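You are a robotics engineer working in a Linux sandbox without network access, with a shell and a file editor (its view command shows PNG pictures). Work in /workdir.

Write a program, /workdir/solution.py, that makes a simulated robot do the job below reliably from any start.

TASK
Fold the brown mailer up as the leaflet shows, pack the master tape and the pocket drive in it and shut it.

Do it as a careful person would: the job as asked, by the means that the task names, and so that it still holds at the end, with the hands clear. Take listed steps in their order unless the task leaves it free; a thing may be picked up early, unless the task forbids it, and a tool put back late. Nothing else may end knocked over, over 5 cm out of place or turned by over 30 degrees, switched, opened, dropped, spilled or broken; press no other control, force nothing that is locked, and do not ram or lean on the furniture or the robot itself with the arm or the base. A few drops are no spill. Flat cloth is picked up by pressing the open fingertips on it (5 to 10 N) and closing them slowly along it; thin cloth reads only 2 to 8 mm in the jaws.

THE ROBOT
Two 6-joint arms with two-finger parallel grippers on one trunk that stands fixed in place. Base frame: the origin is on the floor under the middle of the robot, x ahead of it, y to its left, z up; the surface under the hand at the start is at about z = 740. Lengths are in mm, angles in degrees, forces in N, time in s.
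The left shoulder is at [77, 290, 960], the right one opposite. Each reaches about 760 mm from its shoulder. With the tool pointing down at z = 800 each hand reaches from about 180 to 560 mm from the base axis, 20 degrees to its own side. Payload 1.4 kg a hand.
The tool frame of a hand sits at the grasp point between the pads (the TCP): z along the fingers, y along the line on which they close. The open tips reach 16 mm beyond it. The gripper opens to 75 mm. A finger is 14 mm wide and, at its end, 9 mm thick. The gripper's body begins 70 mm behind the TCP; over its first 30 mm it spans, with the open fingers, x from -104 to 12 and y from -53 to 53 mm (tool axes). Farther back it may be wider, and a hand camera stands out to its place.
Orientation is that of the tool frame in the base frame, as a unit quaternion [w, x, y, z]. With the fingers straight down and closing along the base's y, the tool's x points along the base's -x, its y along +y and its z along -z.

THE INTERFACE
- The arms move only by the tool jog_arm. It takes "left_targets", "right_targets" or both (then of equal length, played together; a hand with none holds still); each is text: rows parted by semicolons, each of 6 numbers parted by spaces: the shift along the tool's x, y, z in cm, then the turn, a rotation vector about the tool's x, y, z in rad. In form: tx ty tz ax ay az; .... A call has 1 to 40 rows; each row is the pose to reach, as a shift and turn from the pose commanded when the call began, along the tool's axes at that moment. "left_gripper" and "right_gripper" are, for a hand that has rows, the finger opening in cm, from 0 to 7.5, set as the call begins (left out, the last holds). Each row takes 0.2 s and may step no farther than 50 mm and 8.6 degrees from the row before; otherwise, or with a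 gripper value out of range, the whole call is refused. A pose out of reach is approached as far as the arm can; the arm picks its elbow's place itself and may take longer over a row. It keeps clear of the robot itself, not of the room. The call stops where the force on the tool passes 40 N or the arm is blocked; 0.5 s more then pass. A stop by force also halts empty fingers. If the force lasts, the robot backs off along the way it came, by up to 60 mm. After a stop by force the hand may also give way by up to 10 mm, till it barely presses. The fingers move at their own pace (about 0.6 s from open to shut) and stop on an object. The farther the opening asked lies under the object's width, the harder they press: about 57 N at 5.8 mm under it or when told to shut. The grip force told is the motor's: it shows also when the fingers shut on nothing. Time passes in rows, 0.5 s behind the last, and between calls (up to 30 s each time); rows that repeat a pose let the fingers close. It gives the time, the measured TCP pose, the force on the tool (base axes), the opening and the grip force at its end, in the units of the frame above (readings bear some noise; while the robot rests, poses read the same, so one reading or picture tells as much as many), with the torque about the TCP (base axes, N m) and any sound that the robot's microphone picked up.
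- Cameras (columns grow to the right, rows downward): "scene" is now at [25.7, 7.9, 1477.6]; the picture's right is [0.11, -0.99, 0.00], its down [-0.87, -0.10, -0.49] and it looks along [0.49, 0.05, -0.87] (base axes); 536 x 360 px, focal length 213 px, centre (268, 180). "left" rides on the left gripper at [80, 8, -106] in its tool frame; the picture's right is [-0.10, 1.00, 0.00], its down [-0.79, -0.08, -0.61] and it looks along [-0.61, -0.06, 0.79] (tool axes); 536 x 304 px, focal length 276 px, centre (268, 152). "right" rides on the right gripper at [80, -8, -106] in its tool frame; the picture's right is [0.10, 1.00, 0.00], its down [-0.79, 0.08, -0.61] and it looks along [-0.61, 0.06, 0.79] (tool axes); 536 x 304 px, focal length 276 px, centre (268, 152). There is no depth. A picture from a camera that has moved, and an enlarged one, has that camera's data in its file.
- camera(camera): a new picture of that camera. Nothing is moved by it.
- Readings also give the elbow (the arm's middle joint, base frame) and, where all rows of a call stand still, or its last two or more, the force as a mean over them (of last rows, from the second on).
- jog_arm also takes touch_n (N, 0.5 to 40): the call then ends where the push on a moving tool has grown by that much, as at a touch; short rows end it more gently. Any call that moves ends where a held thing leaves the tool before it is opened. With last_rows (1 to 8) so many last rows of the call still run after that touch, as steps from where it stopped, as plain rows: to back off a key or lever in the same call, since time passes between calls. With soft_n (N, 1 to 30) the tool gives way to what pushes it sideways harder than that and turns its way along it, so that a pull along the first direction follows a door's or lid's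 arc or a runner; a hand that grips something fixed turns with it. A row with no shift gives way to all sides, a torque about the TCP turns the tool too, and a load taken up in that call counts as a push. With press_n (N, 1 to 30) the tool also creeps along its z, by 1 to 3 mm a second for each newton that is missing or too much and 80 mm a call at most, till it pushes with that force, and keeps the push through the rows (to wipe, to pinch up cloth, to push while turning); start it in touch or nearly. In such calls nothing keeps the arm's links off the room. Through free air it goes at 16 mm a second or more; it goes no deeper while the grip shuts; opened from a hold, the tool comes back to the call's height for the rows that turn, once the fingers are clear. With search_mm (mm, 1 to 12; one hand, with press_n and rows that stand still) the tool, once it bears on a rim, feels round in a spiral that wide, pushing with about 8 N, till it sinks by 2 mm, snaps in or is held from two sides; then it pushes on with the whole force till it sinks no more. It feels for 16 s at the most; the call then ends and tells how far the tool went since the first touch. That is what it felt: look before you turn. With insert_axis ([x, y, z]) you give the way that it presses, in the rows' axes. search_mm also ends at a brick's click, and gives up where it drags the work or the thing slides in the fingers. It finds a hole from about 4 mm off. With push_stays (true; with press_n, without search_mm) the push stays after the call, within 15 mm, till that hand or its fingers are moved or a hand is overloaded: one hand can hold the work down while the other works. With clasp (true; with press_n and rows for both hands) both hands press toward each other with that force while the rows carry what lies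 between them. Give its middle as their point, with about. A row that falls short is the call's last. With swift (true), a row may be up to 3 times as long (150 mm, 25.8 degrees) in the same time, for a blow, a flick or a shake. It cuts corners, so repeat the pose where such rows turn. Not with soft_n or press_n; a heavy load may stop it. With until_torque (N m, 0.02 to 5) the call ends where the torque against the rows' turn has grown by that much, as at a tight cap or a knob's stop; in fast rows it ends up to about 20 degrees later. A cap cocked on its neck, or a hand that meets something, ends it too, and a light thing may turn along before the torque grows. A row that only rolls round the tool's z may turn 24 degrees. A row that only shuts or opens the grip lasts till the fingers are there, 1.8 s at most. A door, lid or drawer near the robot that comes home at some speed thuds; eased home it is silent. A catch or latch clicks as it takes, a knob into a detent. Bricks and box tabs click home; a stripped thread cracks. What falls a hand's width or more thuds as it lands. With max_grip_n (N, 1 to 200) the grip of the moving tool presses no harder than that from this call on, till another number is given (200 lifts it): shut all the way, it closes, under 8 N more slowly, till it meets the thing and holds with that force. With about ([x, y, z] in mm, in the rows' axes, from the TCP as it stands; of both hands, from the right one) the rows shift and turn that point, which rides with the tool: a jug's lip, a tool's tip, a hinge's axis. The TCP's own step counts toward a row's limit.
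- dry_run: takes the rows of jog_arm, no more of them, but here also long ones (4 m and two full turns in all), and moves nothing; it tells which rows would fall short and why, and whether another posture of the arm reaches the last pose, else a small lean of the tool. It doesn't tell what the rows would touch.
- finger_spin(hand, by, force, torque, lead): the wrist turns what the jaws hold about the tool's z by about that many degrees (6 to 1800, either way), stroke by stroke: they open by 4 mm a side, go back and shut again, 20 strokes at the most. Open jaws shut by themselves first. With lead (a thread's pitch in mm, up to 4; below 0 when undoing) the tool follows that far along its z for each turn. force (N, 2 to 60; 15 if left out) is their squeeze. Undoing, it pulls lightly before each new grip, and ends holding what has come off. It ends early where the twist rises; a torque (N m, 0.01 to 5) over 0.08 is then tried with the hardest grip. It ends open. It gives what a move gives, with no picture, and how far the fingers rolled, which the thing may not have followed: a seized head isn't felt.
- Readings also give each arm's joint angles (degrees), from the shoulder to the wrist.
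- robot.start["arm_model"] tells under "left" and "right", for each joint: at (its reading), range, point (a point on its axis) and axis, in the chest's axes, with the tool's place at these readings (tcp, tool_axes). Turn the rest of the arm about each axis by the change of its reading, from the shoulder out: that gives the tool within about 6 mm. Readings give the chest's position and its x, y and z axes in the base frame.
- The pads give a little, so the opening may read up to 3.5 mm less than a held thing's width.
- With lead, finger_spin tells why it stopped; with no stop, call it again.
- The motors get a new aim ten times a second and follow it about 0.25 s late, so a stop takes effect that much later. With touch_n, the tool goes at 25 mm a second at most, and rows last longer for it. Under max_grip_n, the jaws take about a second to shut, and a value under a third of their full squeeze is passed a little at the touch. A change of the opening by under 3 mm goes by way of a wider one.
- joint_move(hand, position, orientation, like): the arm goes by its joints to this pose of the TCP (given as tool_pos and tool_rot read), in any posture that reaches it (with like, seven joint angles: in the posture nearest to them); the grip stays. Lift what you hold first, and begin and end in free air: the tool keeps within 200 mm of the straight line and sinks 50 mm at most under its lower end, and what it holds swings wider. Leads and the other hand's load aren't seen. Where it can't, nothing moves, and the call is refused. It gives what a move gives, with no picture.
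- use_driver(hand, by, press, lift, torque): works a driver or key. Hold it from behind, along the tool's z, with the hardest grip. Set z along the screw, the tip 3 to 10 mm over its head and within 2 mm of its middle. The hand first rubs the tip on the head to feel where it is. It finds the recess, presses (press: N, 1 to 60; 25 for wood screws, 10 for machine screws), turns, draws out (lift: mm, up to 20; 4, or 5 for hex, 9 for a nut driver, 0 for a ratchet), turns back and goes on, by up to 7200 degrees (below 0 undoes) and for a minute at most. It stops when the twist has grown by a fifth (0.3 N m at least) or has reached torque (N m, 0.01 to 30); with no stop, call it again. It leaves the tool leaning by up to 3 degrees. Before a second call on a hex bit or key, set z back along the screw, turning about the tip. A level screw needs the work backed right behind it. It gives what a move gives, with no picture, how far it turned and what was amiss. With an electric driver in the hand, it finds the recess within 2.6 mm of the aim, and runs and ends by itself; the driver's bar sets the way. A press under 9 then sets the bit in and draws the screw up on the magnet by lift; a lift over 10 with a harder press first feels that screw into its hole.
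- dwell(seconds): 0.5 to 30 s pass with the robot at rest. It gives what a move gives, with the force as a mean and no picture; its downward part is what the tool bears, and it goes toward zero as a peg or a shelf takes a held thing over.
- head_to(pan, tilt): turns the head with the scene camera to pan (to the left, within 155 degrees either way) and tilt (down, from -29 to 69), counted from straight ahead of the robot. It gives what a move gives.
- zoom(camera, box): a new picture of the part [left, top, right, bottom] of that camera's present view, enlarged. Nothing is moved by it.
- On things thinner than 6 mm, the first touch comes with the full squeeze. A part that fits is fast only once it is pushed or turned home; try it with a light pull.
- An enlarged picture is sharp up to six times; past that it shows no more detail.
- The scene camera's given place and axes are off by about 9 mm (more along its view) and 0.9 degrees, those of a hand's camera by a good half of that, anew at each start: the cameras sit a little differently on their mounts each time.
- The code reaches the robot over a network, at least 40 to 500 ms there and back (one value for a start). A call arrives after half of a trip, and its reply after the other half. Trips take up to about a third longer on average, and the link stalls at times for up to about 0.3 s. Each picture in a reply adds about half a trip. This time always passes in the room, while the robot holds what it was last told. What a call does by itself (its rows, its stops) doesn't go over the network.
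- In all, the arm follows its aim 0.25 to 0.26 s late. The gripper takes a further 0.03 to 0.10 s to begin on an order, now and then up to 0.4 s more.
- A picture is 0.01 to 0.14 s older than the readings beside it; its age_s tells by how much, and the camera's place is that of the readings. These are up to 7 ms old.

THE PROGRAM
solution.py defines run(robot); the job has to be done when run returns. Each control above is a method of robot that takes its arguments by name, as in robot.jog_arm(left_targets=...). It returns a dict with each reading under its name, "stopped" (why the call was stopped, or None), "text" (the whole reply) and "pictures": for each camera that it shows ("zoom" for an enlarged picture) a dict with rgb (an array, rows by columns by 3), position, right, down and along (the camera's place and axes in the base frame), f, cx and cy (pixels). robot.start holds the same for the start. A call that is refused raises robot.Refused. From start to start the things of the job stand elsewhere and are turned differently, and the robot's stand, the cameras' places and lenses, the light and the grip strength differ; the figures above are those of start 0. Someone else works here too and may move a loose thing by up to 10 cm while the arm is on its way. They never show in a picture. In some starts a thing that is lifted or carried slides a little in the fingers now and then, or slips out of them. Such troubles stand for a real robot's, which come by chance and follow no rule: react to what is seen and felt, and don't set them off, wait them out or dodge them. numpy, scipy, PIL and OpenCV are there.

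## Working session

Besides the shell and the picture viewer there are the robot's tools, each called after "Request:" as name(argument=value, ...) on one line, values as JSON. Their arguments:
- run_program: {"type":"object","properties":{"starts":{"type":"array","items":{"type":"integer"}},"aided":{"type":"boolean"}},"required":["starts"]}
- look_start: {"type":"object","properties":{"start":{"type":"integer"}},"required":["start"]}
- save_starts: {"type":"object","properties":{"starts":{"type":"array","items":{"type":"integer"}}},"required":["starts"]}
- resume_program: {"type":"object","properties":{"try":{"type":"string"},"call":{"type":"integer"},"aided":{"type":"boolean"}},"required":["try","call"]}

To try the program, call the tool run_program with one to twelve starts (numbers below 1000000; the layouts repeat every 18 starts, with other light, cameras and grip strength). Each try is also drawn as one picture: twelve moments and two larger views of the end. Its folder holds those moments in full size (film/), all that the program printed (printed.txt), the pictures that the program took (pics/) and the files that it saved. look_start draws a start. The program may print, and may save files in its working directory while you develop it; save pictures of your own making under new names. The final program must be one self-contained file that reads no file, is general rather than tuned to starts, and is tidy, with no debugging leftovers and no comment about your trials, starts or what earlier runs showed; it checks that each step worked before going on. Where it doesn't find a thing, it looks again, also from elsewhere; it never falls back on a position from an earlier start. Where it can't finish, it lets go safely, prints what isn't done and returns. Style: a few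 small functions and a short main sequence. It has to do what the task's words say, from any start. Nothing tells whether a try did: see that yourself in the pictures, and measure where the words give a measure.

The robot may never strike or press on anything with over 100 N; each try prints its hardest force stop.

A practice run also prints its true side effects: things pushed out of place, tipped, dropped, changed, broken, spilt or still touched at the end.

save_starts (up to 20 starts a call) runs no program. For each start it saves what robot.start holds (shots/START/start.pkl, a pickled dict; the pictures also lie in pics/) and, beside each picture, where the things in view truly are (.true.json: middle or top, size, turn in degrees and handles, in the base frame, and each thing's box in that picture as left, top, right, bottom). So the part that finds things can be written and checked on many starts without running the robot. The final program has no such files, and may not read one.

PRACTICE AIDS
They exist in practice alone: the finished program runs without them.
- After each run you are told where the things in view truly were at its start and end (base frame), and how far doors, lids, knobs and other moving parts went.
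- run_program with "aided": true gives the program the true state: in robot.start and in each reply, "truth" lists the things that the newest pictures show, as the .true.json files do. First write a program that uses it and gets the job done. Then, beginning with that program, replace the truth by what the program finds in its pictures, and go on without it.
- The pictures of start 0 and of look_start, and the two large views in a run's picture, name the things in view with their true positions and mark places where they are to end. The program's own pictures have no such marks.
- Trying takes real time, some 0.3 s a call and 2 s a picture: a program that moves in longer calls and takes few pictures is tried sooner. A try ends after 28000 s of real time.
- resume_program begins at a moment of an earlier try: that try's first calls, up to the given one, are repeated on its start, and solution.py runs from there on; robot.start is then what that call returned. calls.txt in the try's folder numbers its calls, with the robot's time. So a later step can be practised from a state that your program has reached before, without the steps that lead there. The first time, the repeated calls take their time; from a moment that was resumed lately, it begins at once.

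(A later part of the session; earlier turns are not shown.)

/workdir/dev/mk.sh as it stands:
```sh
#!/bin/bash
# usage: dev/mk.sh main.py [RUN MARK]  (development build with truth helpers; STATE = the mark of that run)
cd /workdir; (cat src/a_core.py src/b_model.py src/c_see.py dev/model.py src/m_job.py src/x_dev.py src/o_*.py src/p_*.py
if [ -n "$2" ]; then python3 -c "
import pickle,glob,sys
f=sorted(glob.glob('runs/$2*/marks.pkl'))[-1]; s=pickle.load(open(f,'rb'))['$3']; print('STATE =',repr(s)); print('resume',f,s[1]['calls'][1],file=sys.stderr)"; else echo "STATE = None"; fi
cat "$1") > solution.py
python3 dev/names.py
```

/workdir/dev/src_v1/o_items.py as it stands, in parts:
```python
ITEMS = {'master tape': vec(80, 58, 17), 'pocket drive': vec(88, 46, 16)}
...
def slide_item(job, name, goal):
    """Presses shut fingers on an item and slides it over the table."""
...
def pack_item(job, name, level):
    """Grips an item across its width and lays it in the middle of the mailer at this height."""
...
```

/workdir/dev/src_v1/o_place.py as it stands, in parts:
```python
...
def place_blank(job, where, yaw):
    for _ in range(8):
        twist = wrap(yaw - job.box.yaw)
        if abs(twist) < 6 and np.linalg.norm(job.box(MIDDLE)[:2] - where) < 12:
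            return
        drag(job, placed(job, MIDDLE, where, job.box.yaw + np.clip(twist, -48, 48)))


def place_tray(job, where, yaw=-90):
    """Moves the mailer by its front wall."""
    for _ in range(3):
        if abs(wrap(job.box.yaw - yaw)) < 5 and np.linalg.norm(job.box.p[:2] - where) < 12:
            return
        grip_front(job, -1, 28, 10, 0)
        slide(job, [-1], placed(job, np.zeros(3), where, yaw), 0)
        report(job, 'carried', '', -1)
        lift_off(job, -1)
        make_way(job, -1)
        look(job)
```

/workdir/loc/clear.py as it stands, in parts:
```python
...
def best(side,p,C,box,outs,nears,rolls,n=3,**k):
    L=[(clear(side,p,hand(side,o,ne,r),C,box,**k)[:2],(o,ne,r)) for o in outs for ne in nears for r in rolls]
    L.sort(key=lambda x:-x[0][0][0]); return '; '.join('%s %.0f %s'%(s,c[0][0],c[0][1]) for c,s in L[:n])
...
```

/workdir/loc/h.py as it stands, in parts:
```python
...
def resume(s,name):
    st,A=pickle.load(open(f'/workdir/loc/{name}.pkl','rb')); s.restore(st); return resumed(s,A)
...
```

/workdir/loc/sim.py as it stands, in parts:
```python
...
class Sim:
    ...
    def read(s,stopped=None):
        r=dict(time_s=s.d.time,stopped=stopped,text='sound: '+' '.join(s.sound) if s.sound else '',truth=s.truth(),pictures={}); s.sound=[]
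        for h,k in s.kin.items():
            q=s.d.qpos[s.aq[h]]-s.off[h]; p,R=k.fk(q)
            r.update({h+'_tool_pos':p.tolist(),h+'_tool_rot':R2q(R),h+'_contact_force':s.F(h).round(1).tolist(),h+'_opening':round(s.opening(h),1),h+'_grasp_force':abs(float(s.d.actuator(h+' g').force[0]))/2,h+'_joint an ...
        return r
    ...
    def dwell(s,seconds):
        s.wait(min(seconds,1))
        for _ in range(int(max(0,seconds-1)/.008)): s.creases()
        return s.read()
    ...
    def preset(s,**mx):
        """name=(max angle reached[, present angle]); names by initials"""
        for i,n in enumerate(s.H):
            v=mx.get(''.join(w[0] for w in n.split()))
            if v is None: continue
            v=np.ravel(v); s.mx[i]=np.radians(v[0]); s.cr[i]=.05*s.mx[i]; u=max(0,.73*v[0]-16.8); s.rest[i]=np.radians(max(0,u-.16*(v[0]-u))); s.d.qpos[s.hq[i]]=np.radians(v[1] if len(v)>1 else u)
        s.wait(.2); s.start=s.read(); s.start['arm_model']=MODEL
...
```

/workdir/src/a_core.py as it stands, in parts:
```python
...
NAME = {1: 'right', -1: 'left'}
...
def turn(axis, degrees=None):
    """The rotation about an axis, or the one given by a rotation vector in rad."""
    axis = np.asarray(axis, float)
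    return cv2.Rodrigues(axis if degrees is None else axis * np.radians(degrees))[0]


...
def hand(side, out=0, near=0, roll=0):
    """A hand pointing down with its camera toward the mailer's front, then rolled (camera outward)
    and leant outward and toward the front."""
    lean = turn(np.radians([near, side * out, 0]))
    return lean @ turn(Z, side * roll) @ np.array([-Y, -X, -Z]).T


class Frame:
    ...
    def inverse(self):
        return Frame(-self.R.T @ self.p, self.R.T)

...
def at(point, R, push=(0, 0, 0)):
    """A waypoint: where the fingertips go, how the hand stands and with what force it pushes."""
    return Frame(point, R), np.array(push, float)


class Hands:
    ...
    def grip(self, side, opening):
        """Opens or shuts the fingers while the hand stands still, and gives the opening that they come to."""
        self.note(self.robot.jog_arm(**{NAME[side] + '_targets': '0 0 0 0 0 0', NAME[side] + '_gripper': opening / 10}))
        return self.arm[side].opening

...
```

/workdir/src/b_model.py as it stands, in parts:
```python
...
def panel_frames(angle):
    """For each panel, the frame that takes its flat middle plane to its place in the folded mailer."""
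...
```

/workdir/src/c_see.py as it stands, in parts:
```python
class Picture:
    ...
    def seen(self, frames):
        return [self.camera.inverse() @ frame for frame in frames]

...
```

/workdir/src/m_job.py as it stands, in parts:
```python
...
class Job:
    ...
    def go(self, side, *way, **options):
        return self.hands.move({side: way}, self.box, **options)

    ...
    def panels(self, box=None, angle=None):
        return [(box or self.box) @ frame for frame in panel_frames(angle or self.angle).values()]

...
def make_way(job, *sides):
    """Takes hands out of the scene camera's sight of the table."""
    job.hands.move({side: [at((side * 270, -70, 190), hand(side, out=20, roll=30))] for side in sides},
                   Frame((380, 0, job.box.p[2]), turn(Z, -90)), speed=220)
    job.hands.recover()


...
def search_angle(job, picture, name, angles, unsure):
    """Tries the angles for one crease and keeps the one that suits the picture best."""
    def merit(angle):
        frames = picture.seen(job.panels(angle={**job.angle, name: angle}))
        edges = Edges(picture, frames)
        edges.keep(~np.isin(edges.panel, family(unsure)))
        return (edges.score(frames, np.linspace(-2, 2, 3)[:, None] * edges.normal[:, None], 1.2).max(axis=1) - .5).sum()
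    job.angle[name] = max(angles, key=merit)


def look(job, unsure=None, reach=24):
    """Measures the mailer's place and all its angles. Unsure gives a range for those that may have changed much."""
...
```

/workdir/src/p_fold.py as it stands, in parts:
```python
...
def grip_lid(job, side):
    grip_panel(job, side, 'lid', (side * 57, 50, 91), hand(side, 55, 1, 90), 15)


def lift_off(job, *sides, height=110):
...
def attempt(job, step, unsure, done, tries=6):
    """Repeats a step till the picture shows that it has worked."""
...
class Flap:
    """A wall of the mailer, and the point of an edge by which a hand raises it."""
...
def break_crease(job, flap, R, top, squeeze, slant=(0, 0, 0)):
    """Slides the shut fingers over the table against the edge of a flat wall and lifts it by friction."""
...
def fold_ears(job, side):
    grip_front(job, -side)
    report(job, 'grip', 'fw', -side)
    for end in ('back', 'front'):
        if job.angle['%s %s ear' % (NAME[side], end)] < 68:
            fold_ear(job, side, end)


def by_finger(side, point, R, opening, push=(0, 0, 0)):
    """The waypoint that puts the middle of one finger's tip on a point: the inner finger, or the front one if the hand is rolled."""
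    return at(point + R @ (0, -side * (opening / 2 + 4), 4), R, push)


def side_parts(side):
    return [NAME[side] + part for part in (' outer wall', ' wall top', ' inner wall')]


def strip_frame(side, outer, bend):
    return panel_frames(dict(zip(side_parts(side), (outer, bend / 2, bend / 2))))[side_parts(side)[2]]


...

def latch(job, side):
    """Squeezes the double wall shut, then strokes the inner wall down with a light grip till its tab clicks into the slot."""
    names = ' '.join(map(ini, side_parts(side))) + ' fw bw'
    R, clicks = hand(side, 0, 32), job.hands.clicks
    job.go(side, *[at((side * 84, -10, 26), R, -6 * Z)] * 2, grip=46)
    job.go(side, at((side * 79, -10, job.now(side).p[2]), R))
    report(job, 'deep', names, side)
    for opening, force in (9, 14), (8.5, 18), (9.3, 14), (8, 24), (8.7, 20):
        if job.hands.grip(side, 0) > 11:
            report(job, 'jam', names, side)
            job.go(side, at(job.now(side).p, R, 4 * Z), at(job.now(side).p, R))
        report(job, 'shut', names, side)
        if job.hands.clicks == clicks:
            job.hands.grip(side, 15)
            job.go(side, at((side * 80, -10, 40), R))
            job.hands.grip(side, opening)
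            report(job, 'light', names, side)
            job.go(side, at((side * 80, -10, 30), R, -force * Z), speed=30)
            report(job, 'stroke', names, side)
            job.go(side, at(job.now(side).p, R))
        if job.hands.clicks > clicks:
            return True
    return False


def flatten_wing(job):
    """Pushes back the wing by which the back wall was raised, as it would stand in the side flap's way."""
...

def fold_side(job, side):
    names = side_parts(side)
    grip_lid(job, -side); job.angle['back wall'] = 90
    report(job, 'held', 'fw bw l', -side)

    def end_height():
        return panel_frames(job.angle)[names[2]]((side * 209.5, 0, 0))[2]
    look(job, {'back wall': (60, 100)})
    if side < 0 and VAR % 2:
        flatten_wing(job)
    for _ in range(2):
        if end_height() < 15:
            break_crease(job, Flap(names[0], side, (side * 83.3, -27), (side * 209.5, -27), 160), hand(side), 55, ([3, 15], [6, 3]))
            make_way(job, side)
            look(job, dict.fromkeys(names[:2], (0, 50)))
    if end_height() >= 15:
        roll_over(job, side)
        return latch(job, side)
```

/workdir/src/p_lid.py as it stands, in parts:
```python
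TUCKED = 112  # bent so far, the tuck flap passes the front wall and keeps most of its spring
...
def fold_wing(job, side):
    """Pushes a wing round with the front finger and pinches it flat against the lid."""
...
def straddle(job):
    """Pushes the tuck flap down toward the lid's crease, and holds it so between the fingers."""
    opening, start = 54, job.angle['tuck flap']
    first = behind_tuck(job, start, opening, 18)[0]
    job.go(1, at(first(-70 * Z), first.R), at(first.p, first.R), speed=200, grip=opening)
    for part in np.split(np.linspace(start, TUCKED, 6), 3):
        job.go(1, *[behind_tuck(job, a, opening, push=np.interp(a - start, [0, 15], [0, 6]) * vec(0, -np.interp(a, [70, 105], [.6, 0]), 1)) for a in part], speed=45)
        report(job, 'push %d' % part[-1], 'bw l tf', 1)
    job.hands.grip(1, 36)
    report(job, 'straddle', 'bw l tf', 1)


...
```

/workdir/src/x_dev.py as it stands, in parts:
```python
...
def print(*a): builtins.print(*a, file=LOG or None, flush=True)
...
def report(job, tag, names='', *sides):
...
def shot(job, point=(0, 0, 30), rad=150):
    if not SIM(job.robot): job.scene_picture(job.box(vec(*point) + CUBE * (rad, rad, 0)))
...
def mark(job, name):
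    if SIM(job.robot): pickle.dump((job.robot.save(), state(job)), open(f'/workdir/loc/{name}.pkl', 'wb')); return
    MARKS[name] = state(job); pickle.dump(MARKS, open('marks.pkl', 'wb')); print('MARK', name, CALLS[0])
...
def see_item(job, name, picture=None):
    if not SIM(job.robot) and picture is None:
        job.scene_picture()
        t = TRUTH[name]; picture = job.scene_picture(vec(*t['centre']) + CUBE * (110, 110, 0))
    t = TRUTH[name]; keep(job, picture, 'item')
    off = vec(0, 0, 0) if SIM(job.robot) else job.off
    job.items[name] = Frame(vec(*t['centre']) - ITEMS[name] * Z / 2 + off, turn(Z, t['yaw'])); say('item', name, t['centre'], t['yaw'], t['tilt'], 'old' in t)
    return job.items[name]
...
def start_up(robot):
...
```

View /workdir/pics/s.png

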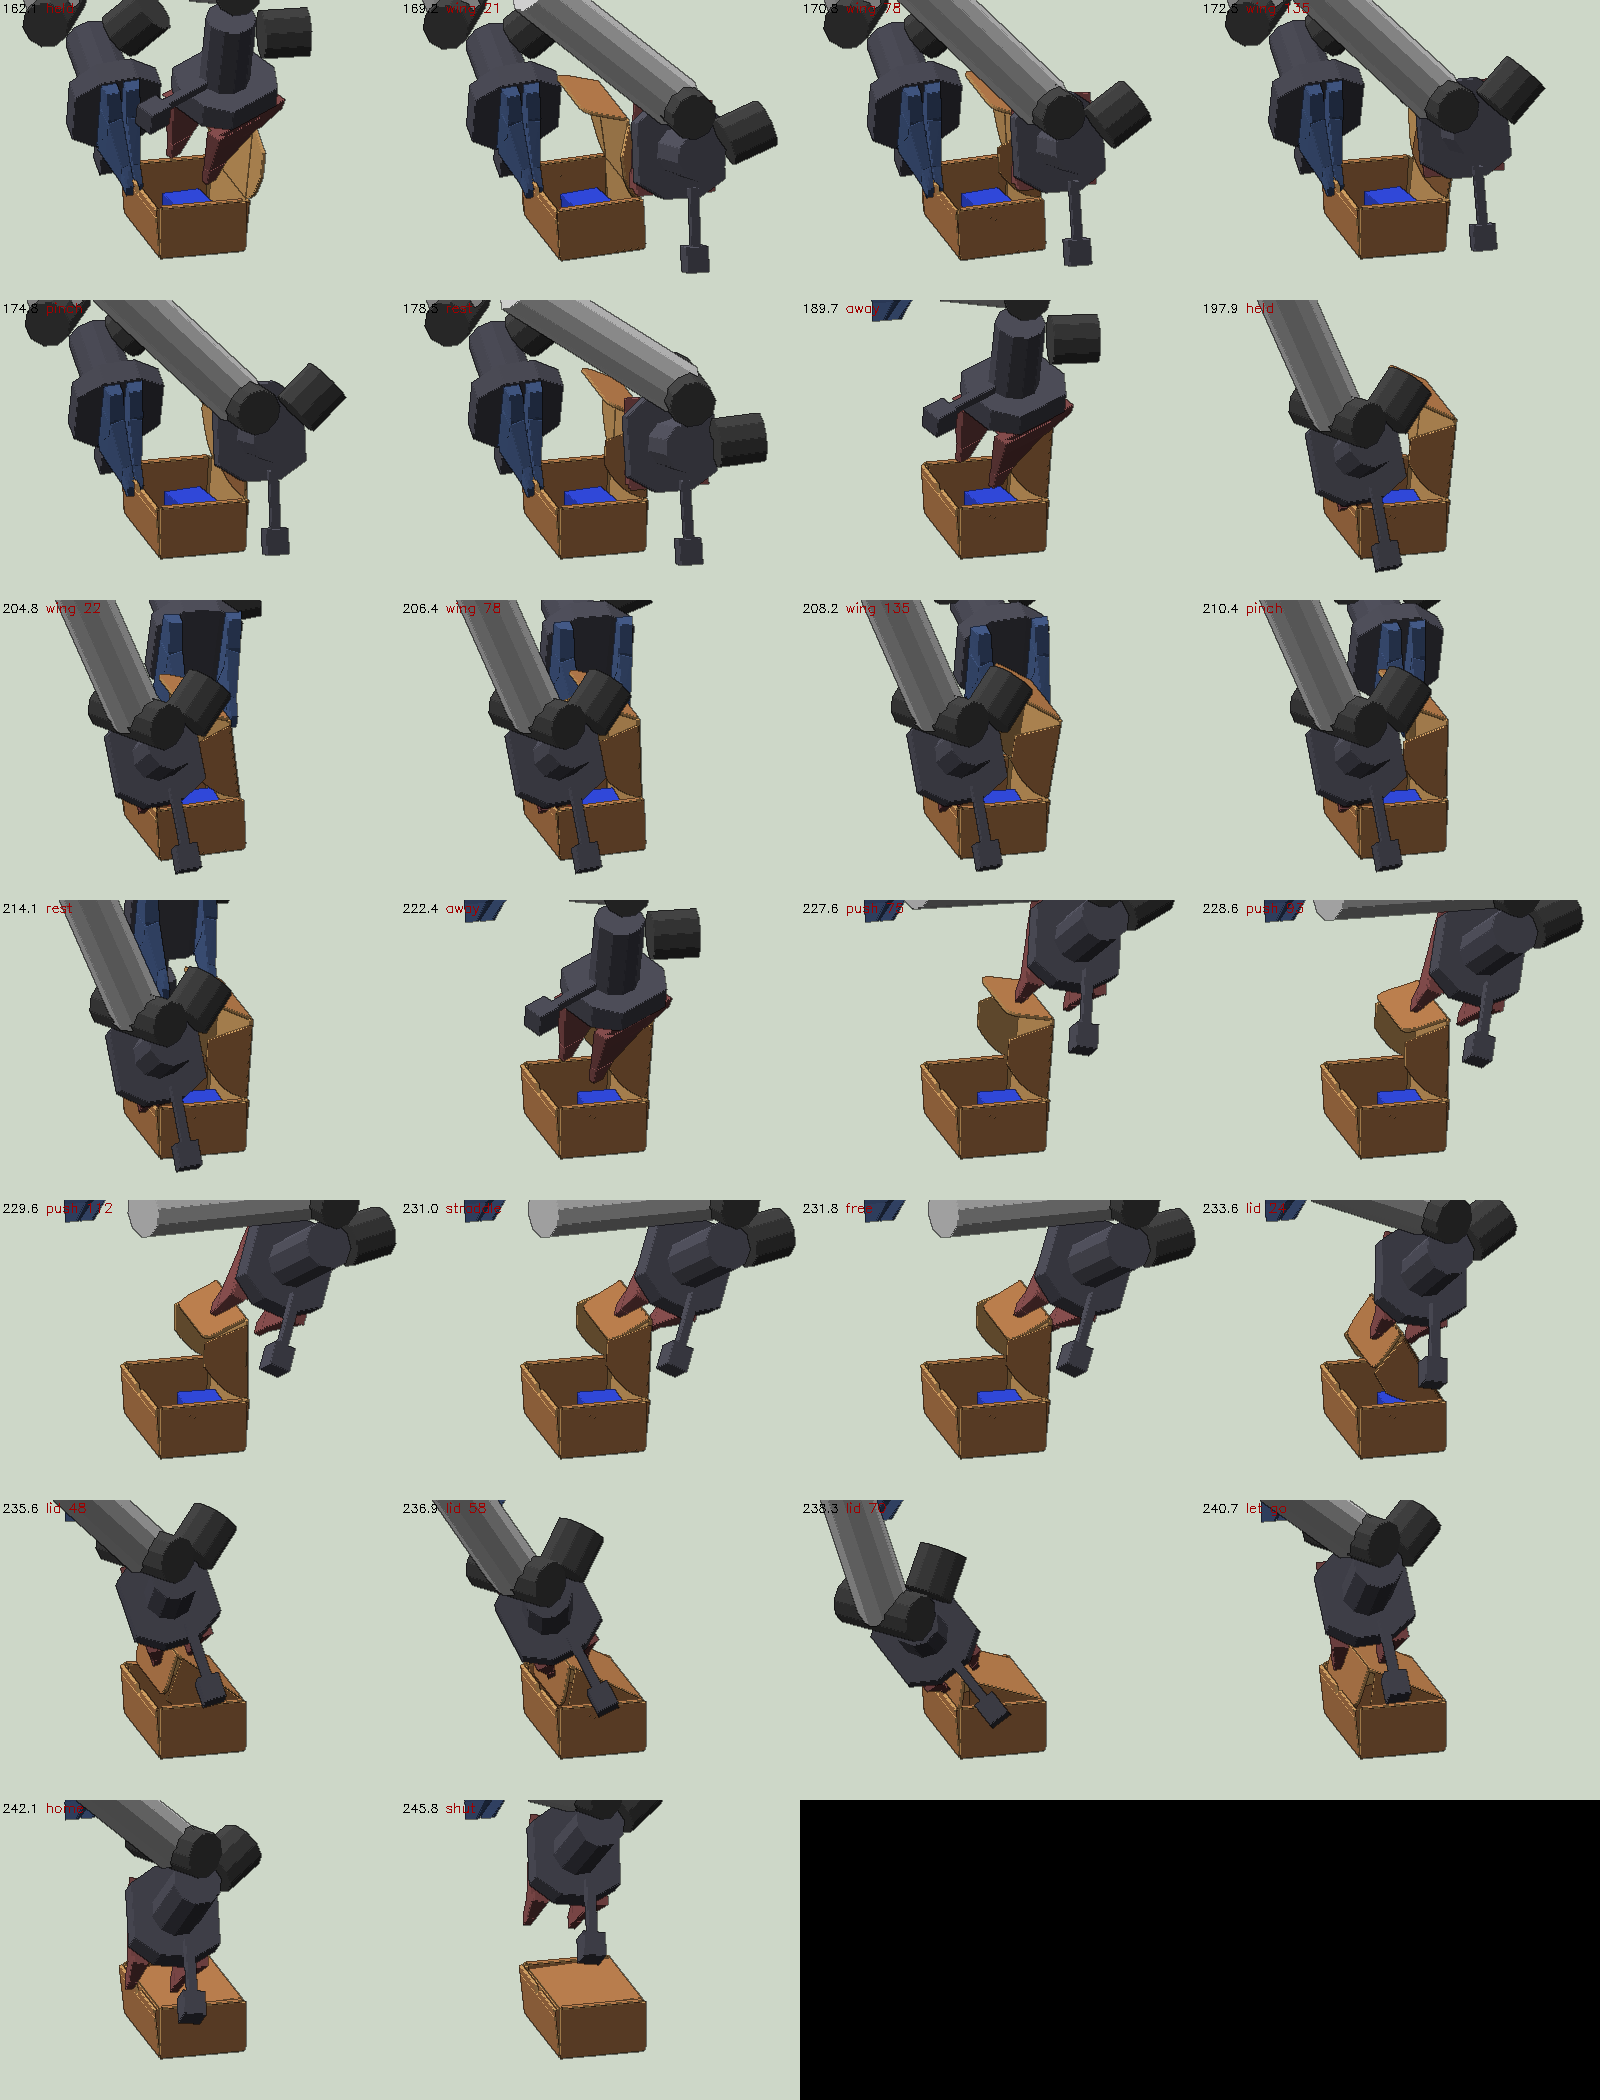

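```bash
cd /workdir
python3 - <<'E'
s=open('src/p_fold.py').read()
a=s.index('def strip_frame'); b=s.index('def latch')
s=s[:a]+'''def behind_strip(side, outer, bend, across=0., along=0., gap=5):
    """The waypoint that lays the inner finger on the end of a side flap whose two upper creases share the bend."""
    parts, slope = side_parts(side), outer + bend
    frame = panel_frames(dict(zip(parts, (outer, bend / 2, bend / 2))))[parts[2]]
    lean, near = np.interp(slope, [60, 130, 180, 240], [0, 15, 15, 0]), np.interp(slope, [40, 100], [0, 32])
    point = frame((side * 209.5, np.interp(slope, [40, 120], [-20, -13]), -1.5)) - turn(-side * Y, max(slope, 90 - lean)) @ (side * 20, 0, gap)
    return by_finger(side, np.maximum(point, (-np.inf, -np.inf, 8)), hand(side, lean, near), 62, frame.R @ (-side * along, 0, across))


def roll_over(job, side):
    """Pushes a half-raised side flap up, over the ears and down with one finger, while the other comes to lie outside."""
    names = ' '.join(map(ini, side_parts(side)))
    outer, top, inner = (job.angle[name] for name in side_parts(side))
    bend, first = top + inner, behind_strip(side, outer, top + inner, gap=20)[0]
    job.go(side, at(first.p + (side * 10, 0, 60), first.R), at(first.p, first.R), speed=220, grip=62)
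    steps = [(o, bend + np.interp(o - outer, [0, 20], [0, 22]), np.interp(o - outer, [0, 15], [.5, 1.7]), np.interp(o + bend, [30, 70], [2, 0]))
             for o in np.linspace(outer, 90, 7)]
    steps += [(90, b, 3.3, np.interp(b, [90, 130], [0, -2])) for b in np.linspace(min(bend + 22, 130), 152, 9)[1:]]
    for i in range(0, len(steps), 5):
        job.go(side, *(behind_strip(side, *step) for step in steps[i:i + 5]), speed=70)
        report(job, 'roll %d %d' % steps[i + 4][:2], names + ' fw bw l llw', side)


'''+s[b:]
a=s.index('def fold_side')
s=s[:a]+'''def fold_side(job, side):
    names = side_parts(side)
    grip_lid(job, -side)
    report(job, 'held', 'fw bw l', -side)
    look(job, {'back wall': (60, 100)})
    if side < 0 and job.angle['left lid wing'] > 4:
        flatten_wing(job)

    def end_height():
        return panel_frames(job.angle)[names[2]]((side * 209.5, 0, 0))[2]
    for _ in range(2):
        if end_height() < 15:
            break_crease(job, Flap(names[0], side, (side * 83.3, -27), (side * 209.5, -27), 160), hand(side), 55, ([3, 15], [6, 3]))
            make_way(job, side)
            look(job, dict.fromkeys(names[:2], (0, 50)))
    if end_height() >= 15:
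        roll_over(job, side)
        if latch(job, side):
            job.hands.grip(side, 40)
        else:
            job.go(side, *(behind_strip(side, *step) for step in ((90, 150), (90, 130), (80, 110), (60, 100), (45, 90, 0, 0, 25))), speed=60, grip=62)
            report(job, 'backed', ' '.join(map(ini, names)), side)
'''
open('src/p_fold.py','w').write(s)
s=open('src/m_job.py').read()
s=s.replace('''    """Tries the angles for one crease and keeps the one that suits the picture best."""
    def merit(angle):
        frames = picture.seen(job.panels(angle={**job.angle, name: angle}))''','''    """Tries the angles for one crease and keeps the one that suits the picture best."""
    names = name, name.replace('wall top', 'inner wall')  # the creases on both sides of a wall's narrow top bend together

    def merit(angle):
        frames = picture.seen(job.panels(angle={**job.angle, **dict.fromkeys(names, angle)}))''')
s=s.replace("    job.angle[name] = max(angles, key=merit)","    job.angle.update(dict.fromkeys(names, max(angles, key=merit)))")
open('src/m_job.py','w').write(s)
s=open('src/p_lid.py').read()
s=s.replace("push=np.interp(a - start, [0, 15], [0, 6]) * vec","push=np.interp(a - start, [0, 15], [0, 5.5]) * vec")
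s=s.replace("np.split(np.linspace(start, TUCKED, 6), 3)","np.split(np.linspace(start, TUCKED - 4, 6), 2)")
open('src/p_lid.py','w').write(s)
E
cat > dev/m16.py <<'E'
def run(robot):
    job = start_up(robot); job.items = {}
    for name, goal in zip(ITEMS, ((340, -400), (470, -400))):
        for _ in range(2):
            if np.linalg.norm(see_item(job, name).p[:2] - goal) < 35: break
            slide_item(job, name, goal); make_way(job, 1)
    place_blank(job, (390, 40), -47)
    attempt(job, raise_front, {'front wall': (0, 100)}, lambda: job.angle['front wall'] > 74); mark(job, 'front')
    attempt(job, raise_back, {'back wall': (0, 100), 'left lid wing': (0, 50)}, lambda: job.angle['back wall'] > 66); mark(job, 'back')
    place_tray(job, (378, 25)); mark(job, 'square')
    for side in NAME:
        ears = {'%s %s ear' % (NAME[side], end): (0, 110) for end in ('back', 'front')}
        attempt(job, lambda job: fold_ears(job, side), ears, lambda: min(job.angle[n] for n in ears) > 68, 2); mark(job, 'ears' + NAME[side])
    for side in NAME:
        parts = side_parts(side)
        attempt(job, lambda job: fold_side(job, side), dict.fromkeys(parts[:2], (2, 90)), lambda: sum(job.angle[n] for n in parts) > 245, 3); mark(job, 'side' + NAME[side])
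    place_tray(job, (378, 25))
    for name, level in zip(ITEMS, (3, 20)):
        for _ in range(2):
            see_item(job, name)
            try: pack_item(job, name, level)
            except Failed as e: report(job, 'FAILED %s' % e); job.hands.grip(1, 75); lift_off(job, 1)
            make_way(job, 1); look(job)
            p = job.box.inverse()(see_item(job, name).p); print(p)
            if np.linalg.norm(p[:2]) < 40: break
    mark(job, 'packed')
    attempt(job, fold_tuck, {'tuck flap': (0, 110)}, lambda: job.angle['tuck flap'] > 55, 2); mark(job, 'tuck')
    for side in NAME:
        wing = NAME[side] + ' lid wing'
        attempt(job, lambda job: fold_wing(job, side), {wing: (0, 120)}, lambda: job.angle[wing] > 84, 3); mark(job, 'wing' + NAME[side])
    attempt(job, shut_lid, {'lid': (0, 96), 'tuck flap': (50, 110)}, lambda: job.angle['lid'] > 83, 2)
    for _ in range(2):
        job.hands.dwell(10); look(job); report(job, 'end', 'fw bw l tf llw rlw'); shot(job, rad=110)
E
dev/mk.sh dev/m16.py; cat > loc/a1.py <<'E'
def run(s):
    job=resume(s,'ears'); s.auto=0; s.preset(row=45,rwt=25,riw=20,low=45,lwt=25,liw=20,fw=(146,86),llw=34); look(job)
    L=globals()['latch']; n=[0]
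    def fake(job,side):
        n[0]+=1
        if n[0]==1:
            R=hand(side,0,32); job.go(side, *[at((side * 84, -10, 26), R, -6 * Z)] * 2, grip=46); job.hands.grip(side,15); job.go(side, at((side * 80, -10, 40), R)); return False
        return L(job,side)
    globals()['latch']=fake
    for side in (1,):
        parts = side_parts(side)
        attempt(job, lambda job: fold_side(job, side), dict.fromkeys(parts[:2], (2, 90)), lambda: sum(job.angle[n] for n in parts) > 245, 3)
E
time V="[(0,20,(60,0,70),480)]" python3 loc/t2.py loc/a1.py 2>&1 | cut -c1-210
```

```text
undefined: none
look      #6 fit 1.00 box [380.  22. 740.] -90.0 err [0. 0.] 0.0 tilt 0 fw=86(86) bw=69(69) rfe=100(100) rbe=78(78) row=15(15) lfe=100(100) lbe=78(78) llw=8(8) low=15(15)
held      #11 t=15 box [382  18 742] -89/0 fw=84 bw=89 l=2 L [-56.2  53.5  92.4] F [ -0.1  -0.2 -14.8] op 2.9 NEAR L.body|llw:6 L.body|tf:12 L.f|l L.f|llw L.f|tf
look      #12 fit 1.00 box [381.9  18.5 740. ] -89.4 err [0. 0.] 0.0 tilt 0 fw=84(84) bw=89(89) rfe=99(99) rbe=78(78) row=11(11) lfe=99(99) lbe=78(78) low=12(12)
roll 63 23 #14 t=21 box [381  20 742] -89/0 row=48 rwt=30 riw=21 fw=84 bw=87 l=5 llw=0 R [157.7 -15.2  95.2] F [-2.3  1.6 -2.7] op 61.9 NEAR L.body|llw:6 L.body|tf:12 L.f|l L.f|llw L.f|tf R.f|riw
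roll 90 71 #15 t=23 box [382  21 742] -89/0 row=90 rwt=48 riw=20 fw=84 bw=87 l=4 llw=-0 R [ 74.  -10.8  77.3] F [-0.8  1.7 -5.3] op 62.0 NEAR L.body|llw:5 L.body|tf:11 L.f|l L.f|llw L.f|tf R.f|riw
roll 90 152 #16 t=24 box [382  21 742] -89/0 row=89 rwt=95 riw=58 fw=85 bw=87 l=4 llw=-0 R [ 87.  -12.2  32. ] F [ 2.5  1.2 -5.1] op 62.1 NEAR L.body|llw:5 L.body|tf:11 L.f|l L.f|llw L.f|tf R.f|riw
backed    #20 t=30 box [380  20 742] -89/0 row=41 rwt=51 riw=42 R [147.8  -5.5  86.1] F [ 0.7 -1.4  2. ] op 62.0 NEAR L.body|llw:5 L.body|tf:10 L.f|l L.f|llw L.f|tf R.f|rfe R.f|riw R.f|row R.f|rwt
away      #27 t=41 box [377  22 742] -84/0  NEAR L.body|llw:5 L.body|tf:11 L.f|l L.f|llw L.f|tf
look      #28 fit 1.00 box [377.2  22.5 740. ] -84.5 err [0. 0.] 0.0 tilt 0 fw=85(85) bw=80(80) rfe=85(85) rbe=78(78) row=41(41) rwt=51(51) riw=42(42) lfe=99(99) lbe=78(78) low=11(11)
held      #33 t=48 box [382  22 742] -84/0 fw=85 bw=88 l=3 L [-57.7  56.4  96.3] F [ -0.2  -0.3 -14.8] op 2.9 NEAR L.body|llw:7 L.f|l L.f|llw L.f|tf
look      #34 fit 1.00 box [381.4  21.8 740. ] -83.8 err [0. 0.] 0.0 tilt 0 fw=85(85) bw=88(88) rfe=85(85) rbe=83(83) row=40(40) rwt=50(50) riw=41(41) lfe=99(99) lbe=78(78) low=11(11)
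roll 73 113 #36 t=53 box [381  22 742] -84/0 row=70 rwt=64 riw=50 fw=87 bw=87 l=5 llw=0 R [98.  -9.2 59.7] F [-2.   2.9 -7.3] op 61.9 NEAR L.body|llw:7 L.body|tf:14 L.f|l L.f|llw L.f|tf R.f|riw
roll 90 128 #37 t=55 box [381  22 742] -84/0 row=86 rwt=74 riw=61 fw=91 bw=87 l=4 llw=-0 R [ 80.8 -10.   39.8] F [ 0.7 -0.2 -3.6] op 62.0 NEAR L.body|llw:7 L.body|tf:14 L.f|l L.f|llw L.f|tf R.f|riw
roll 90 152 #38 t=56 box [381  22 742] -84/0 row=88 rwt=87 riw=71 fw=91 bw=87 l=4 llw=-0 R [ 90.8 -10.9  29.9] F [ 2.2 -0.  -3.3] op 62.1 NEAR L.body|llw:7 L.body|tf:14 L.f|l L.f|llw L.f|tf R.f|riw
deep      #40 t=58 box [382  22 742] -84/0 row=88 rwt=82 riw=67 fw=91 bw=88 R [ 74.1 -10.9  25.8] F [ 0.9  1.3 -2. ] op 46.0 NEAR L.body|llw:7 L.body|tf:13 L.f|l L.f|llw L.f|tf R.f|fw R.f|riw
  TEXT#41 sound: click
shut      #41 t=60 box [382  22 742] -83/0 row=90 rwt=90 riw=90 fw=90 bw=88 R [80.2 -9.8 25.2] F [-0.5  0.8 -2.1] op 9.2 NEAR L.body|llw:7 L.body|tf:13 L.f|l L.f|llw L.f|tf R.f|riw R.f|row R.f|rwt
away      #47 t=69 box [382  22 742] -84/0  GUARD 23 Rcam/body NEAR L.body|llw:7 L.body|tf:13 L.f|l L.f|llw L.f|tf
look      #48 fit 1.00 box [382.5  22.3 740. ] -83.5 err [0. 0.] 0.0 tilt 0 fw=89(89) bw=84(84) rfe=90(90) rbe=90(90) row=90(90) rwt=90(90) riw=90(90) lfe=99(99) lbe=77(77) low=11(11)
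real	0m36.854s
user	0m36.549s
sys	0m0.170s
```

```bash
cd /workdir && python3 - <<'E'
s=open('src/p_fold.py').read()
s=s.replace('''    names = side_parts(side)
    grip_lid(job, -side)
''','''    names = side_parts(side)
    place_tray(job)
    grip_lid(job, -side)
''')
open('src/p_fold.py','w').write(s)
s=open('src/o_place.py').read()
s=s.replace("def place_tray(job, where, yaw=-90):","def place_tray(job, where=(378, 25), yaw=-90):")
open('src/o_place.py','w').write(s)
E
dev/mk.sh dev/m16.py
```

```text
undefined: none
```

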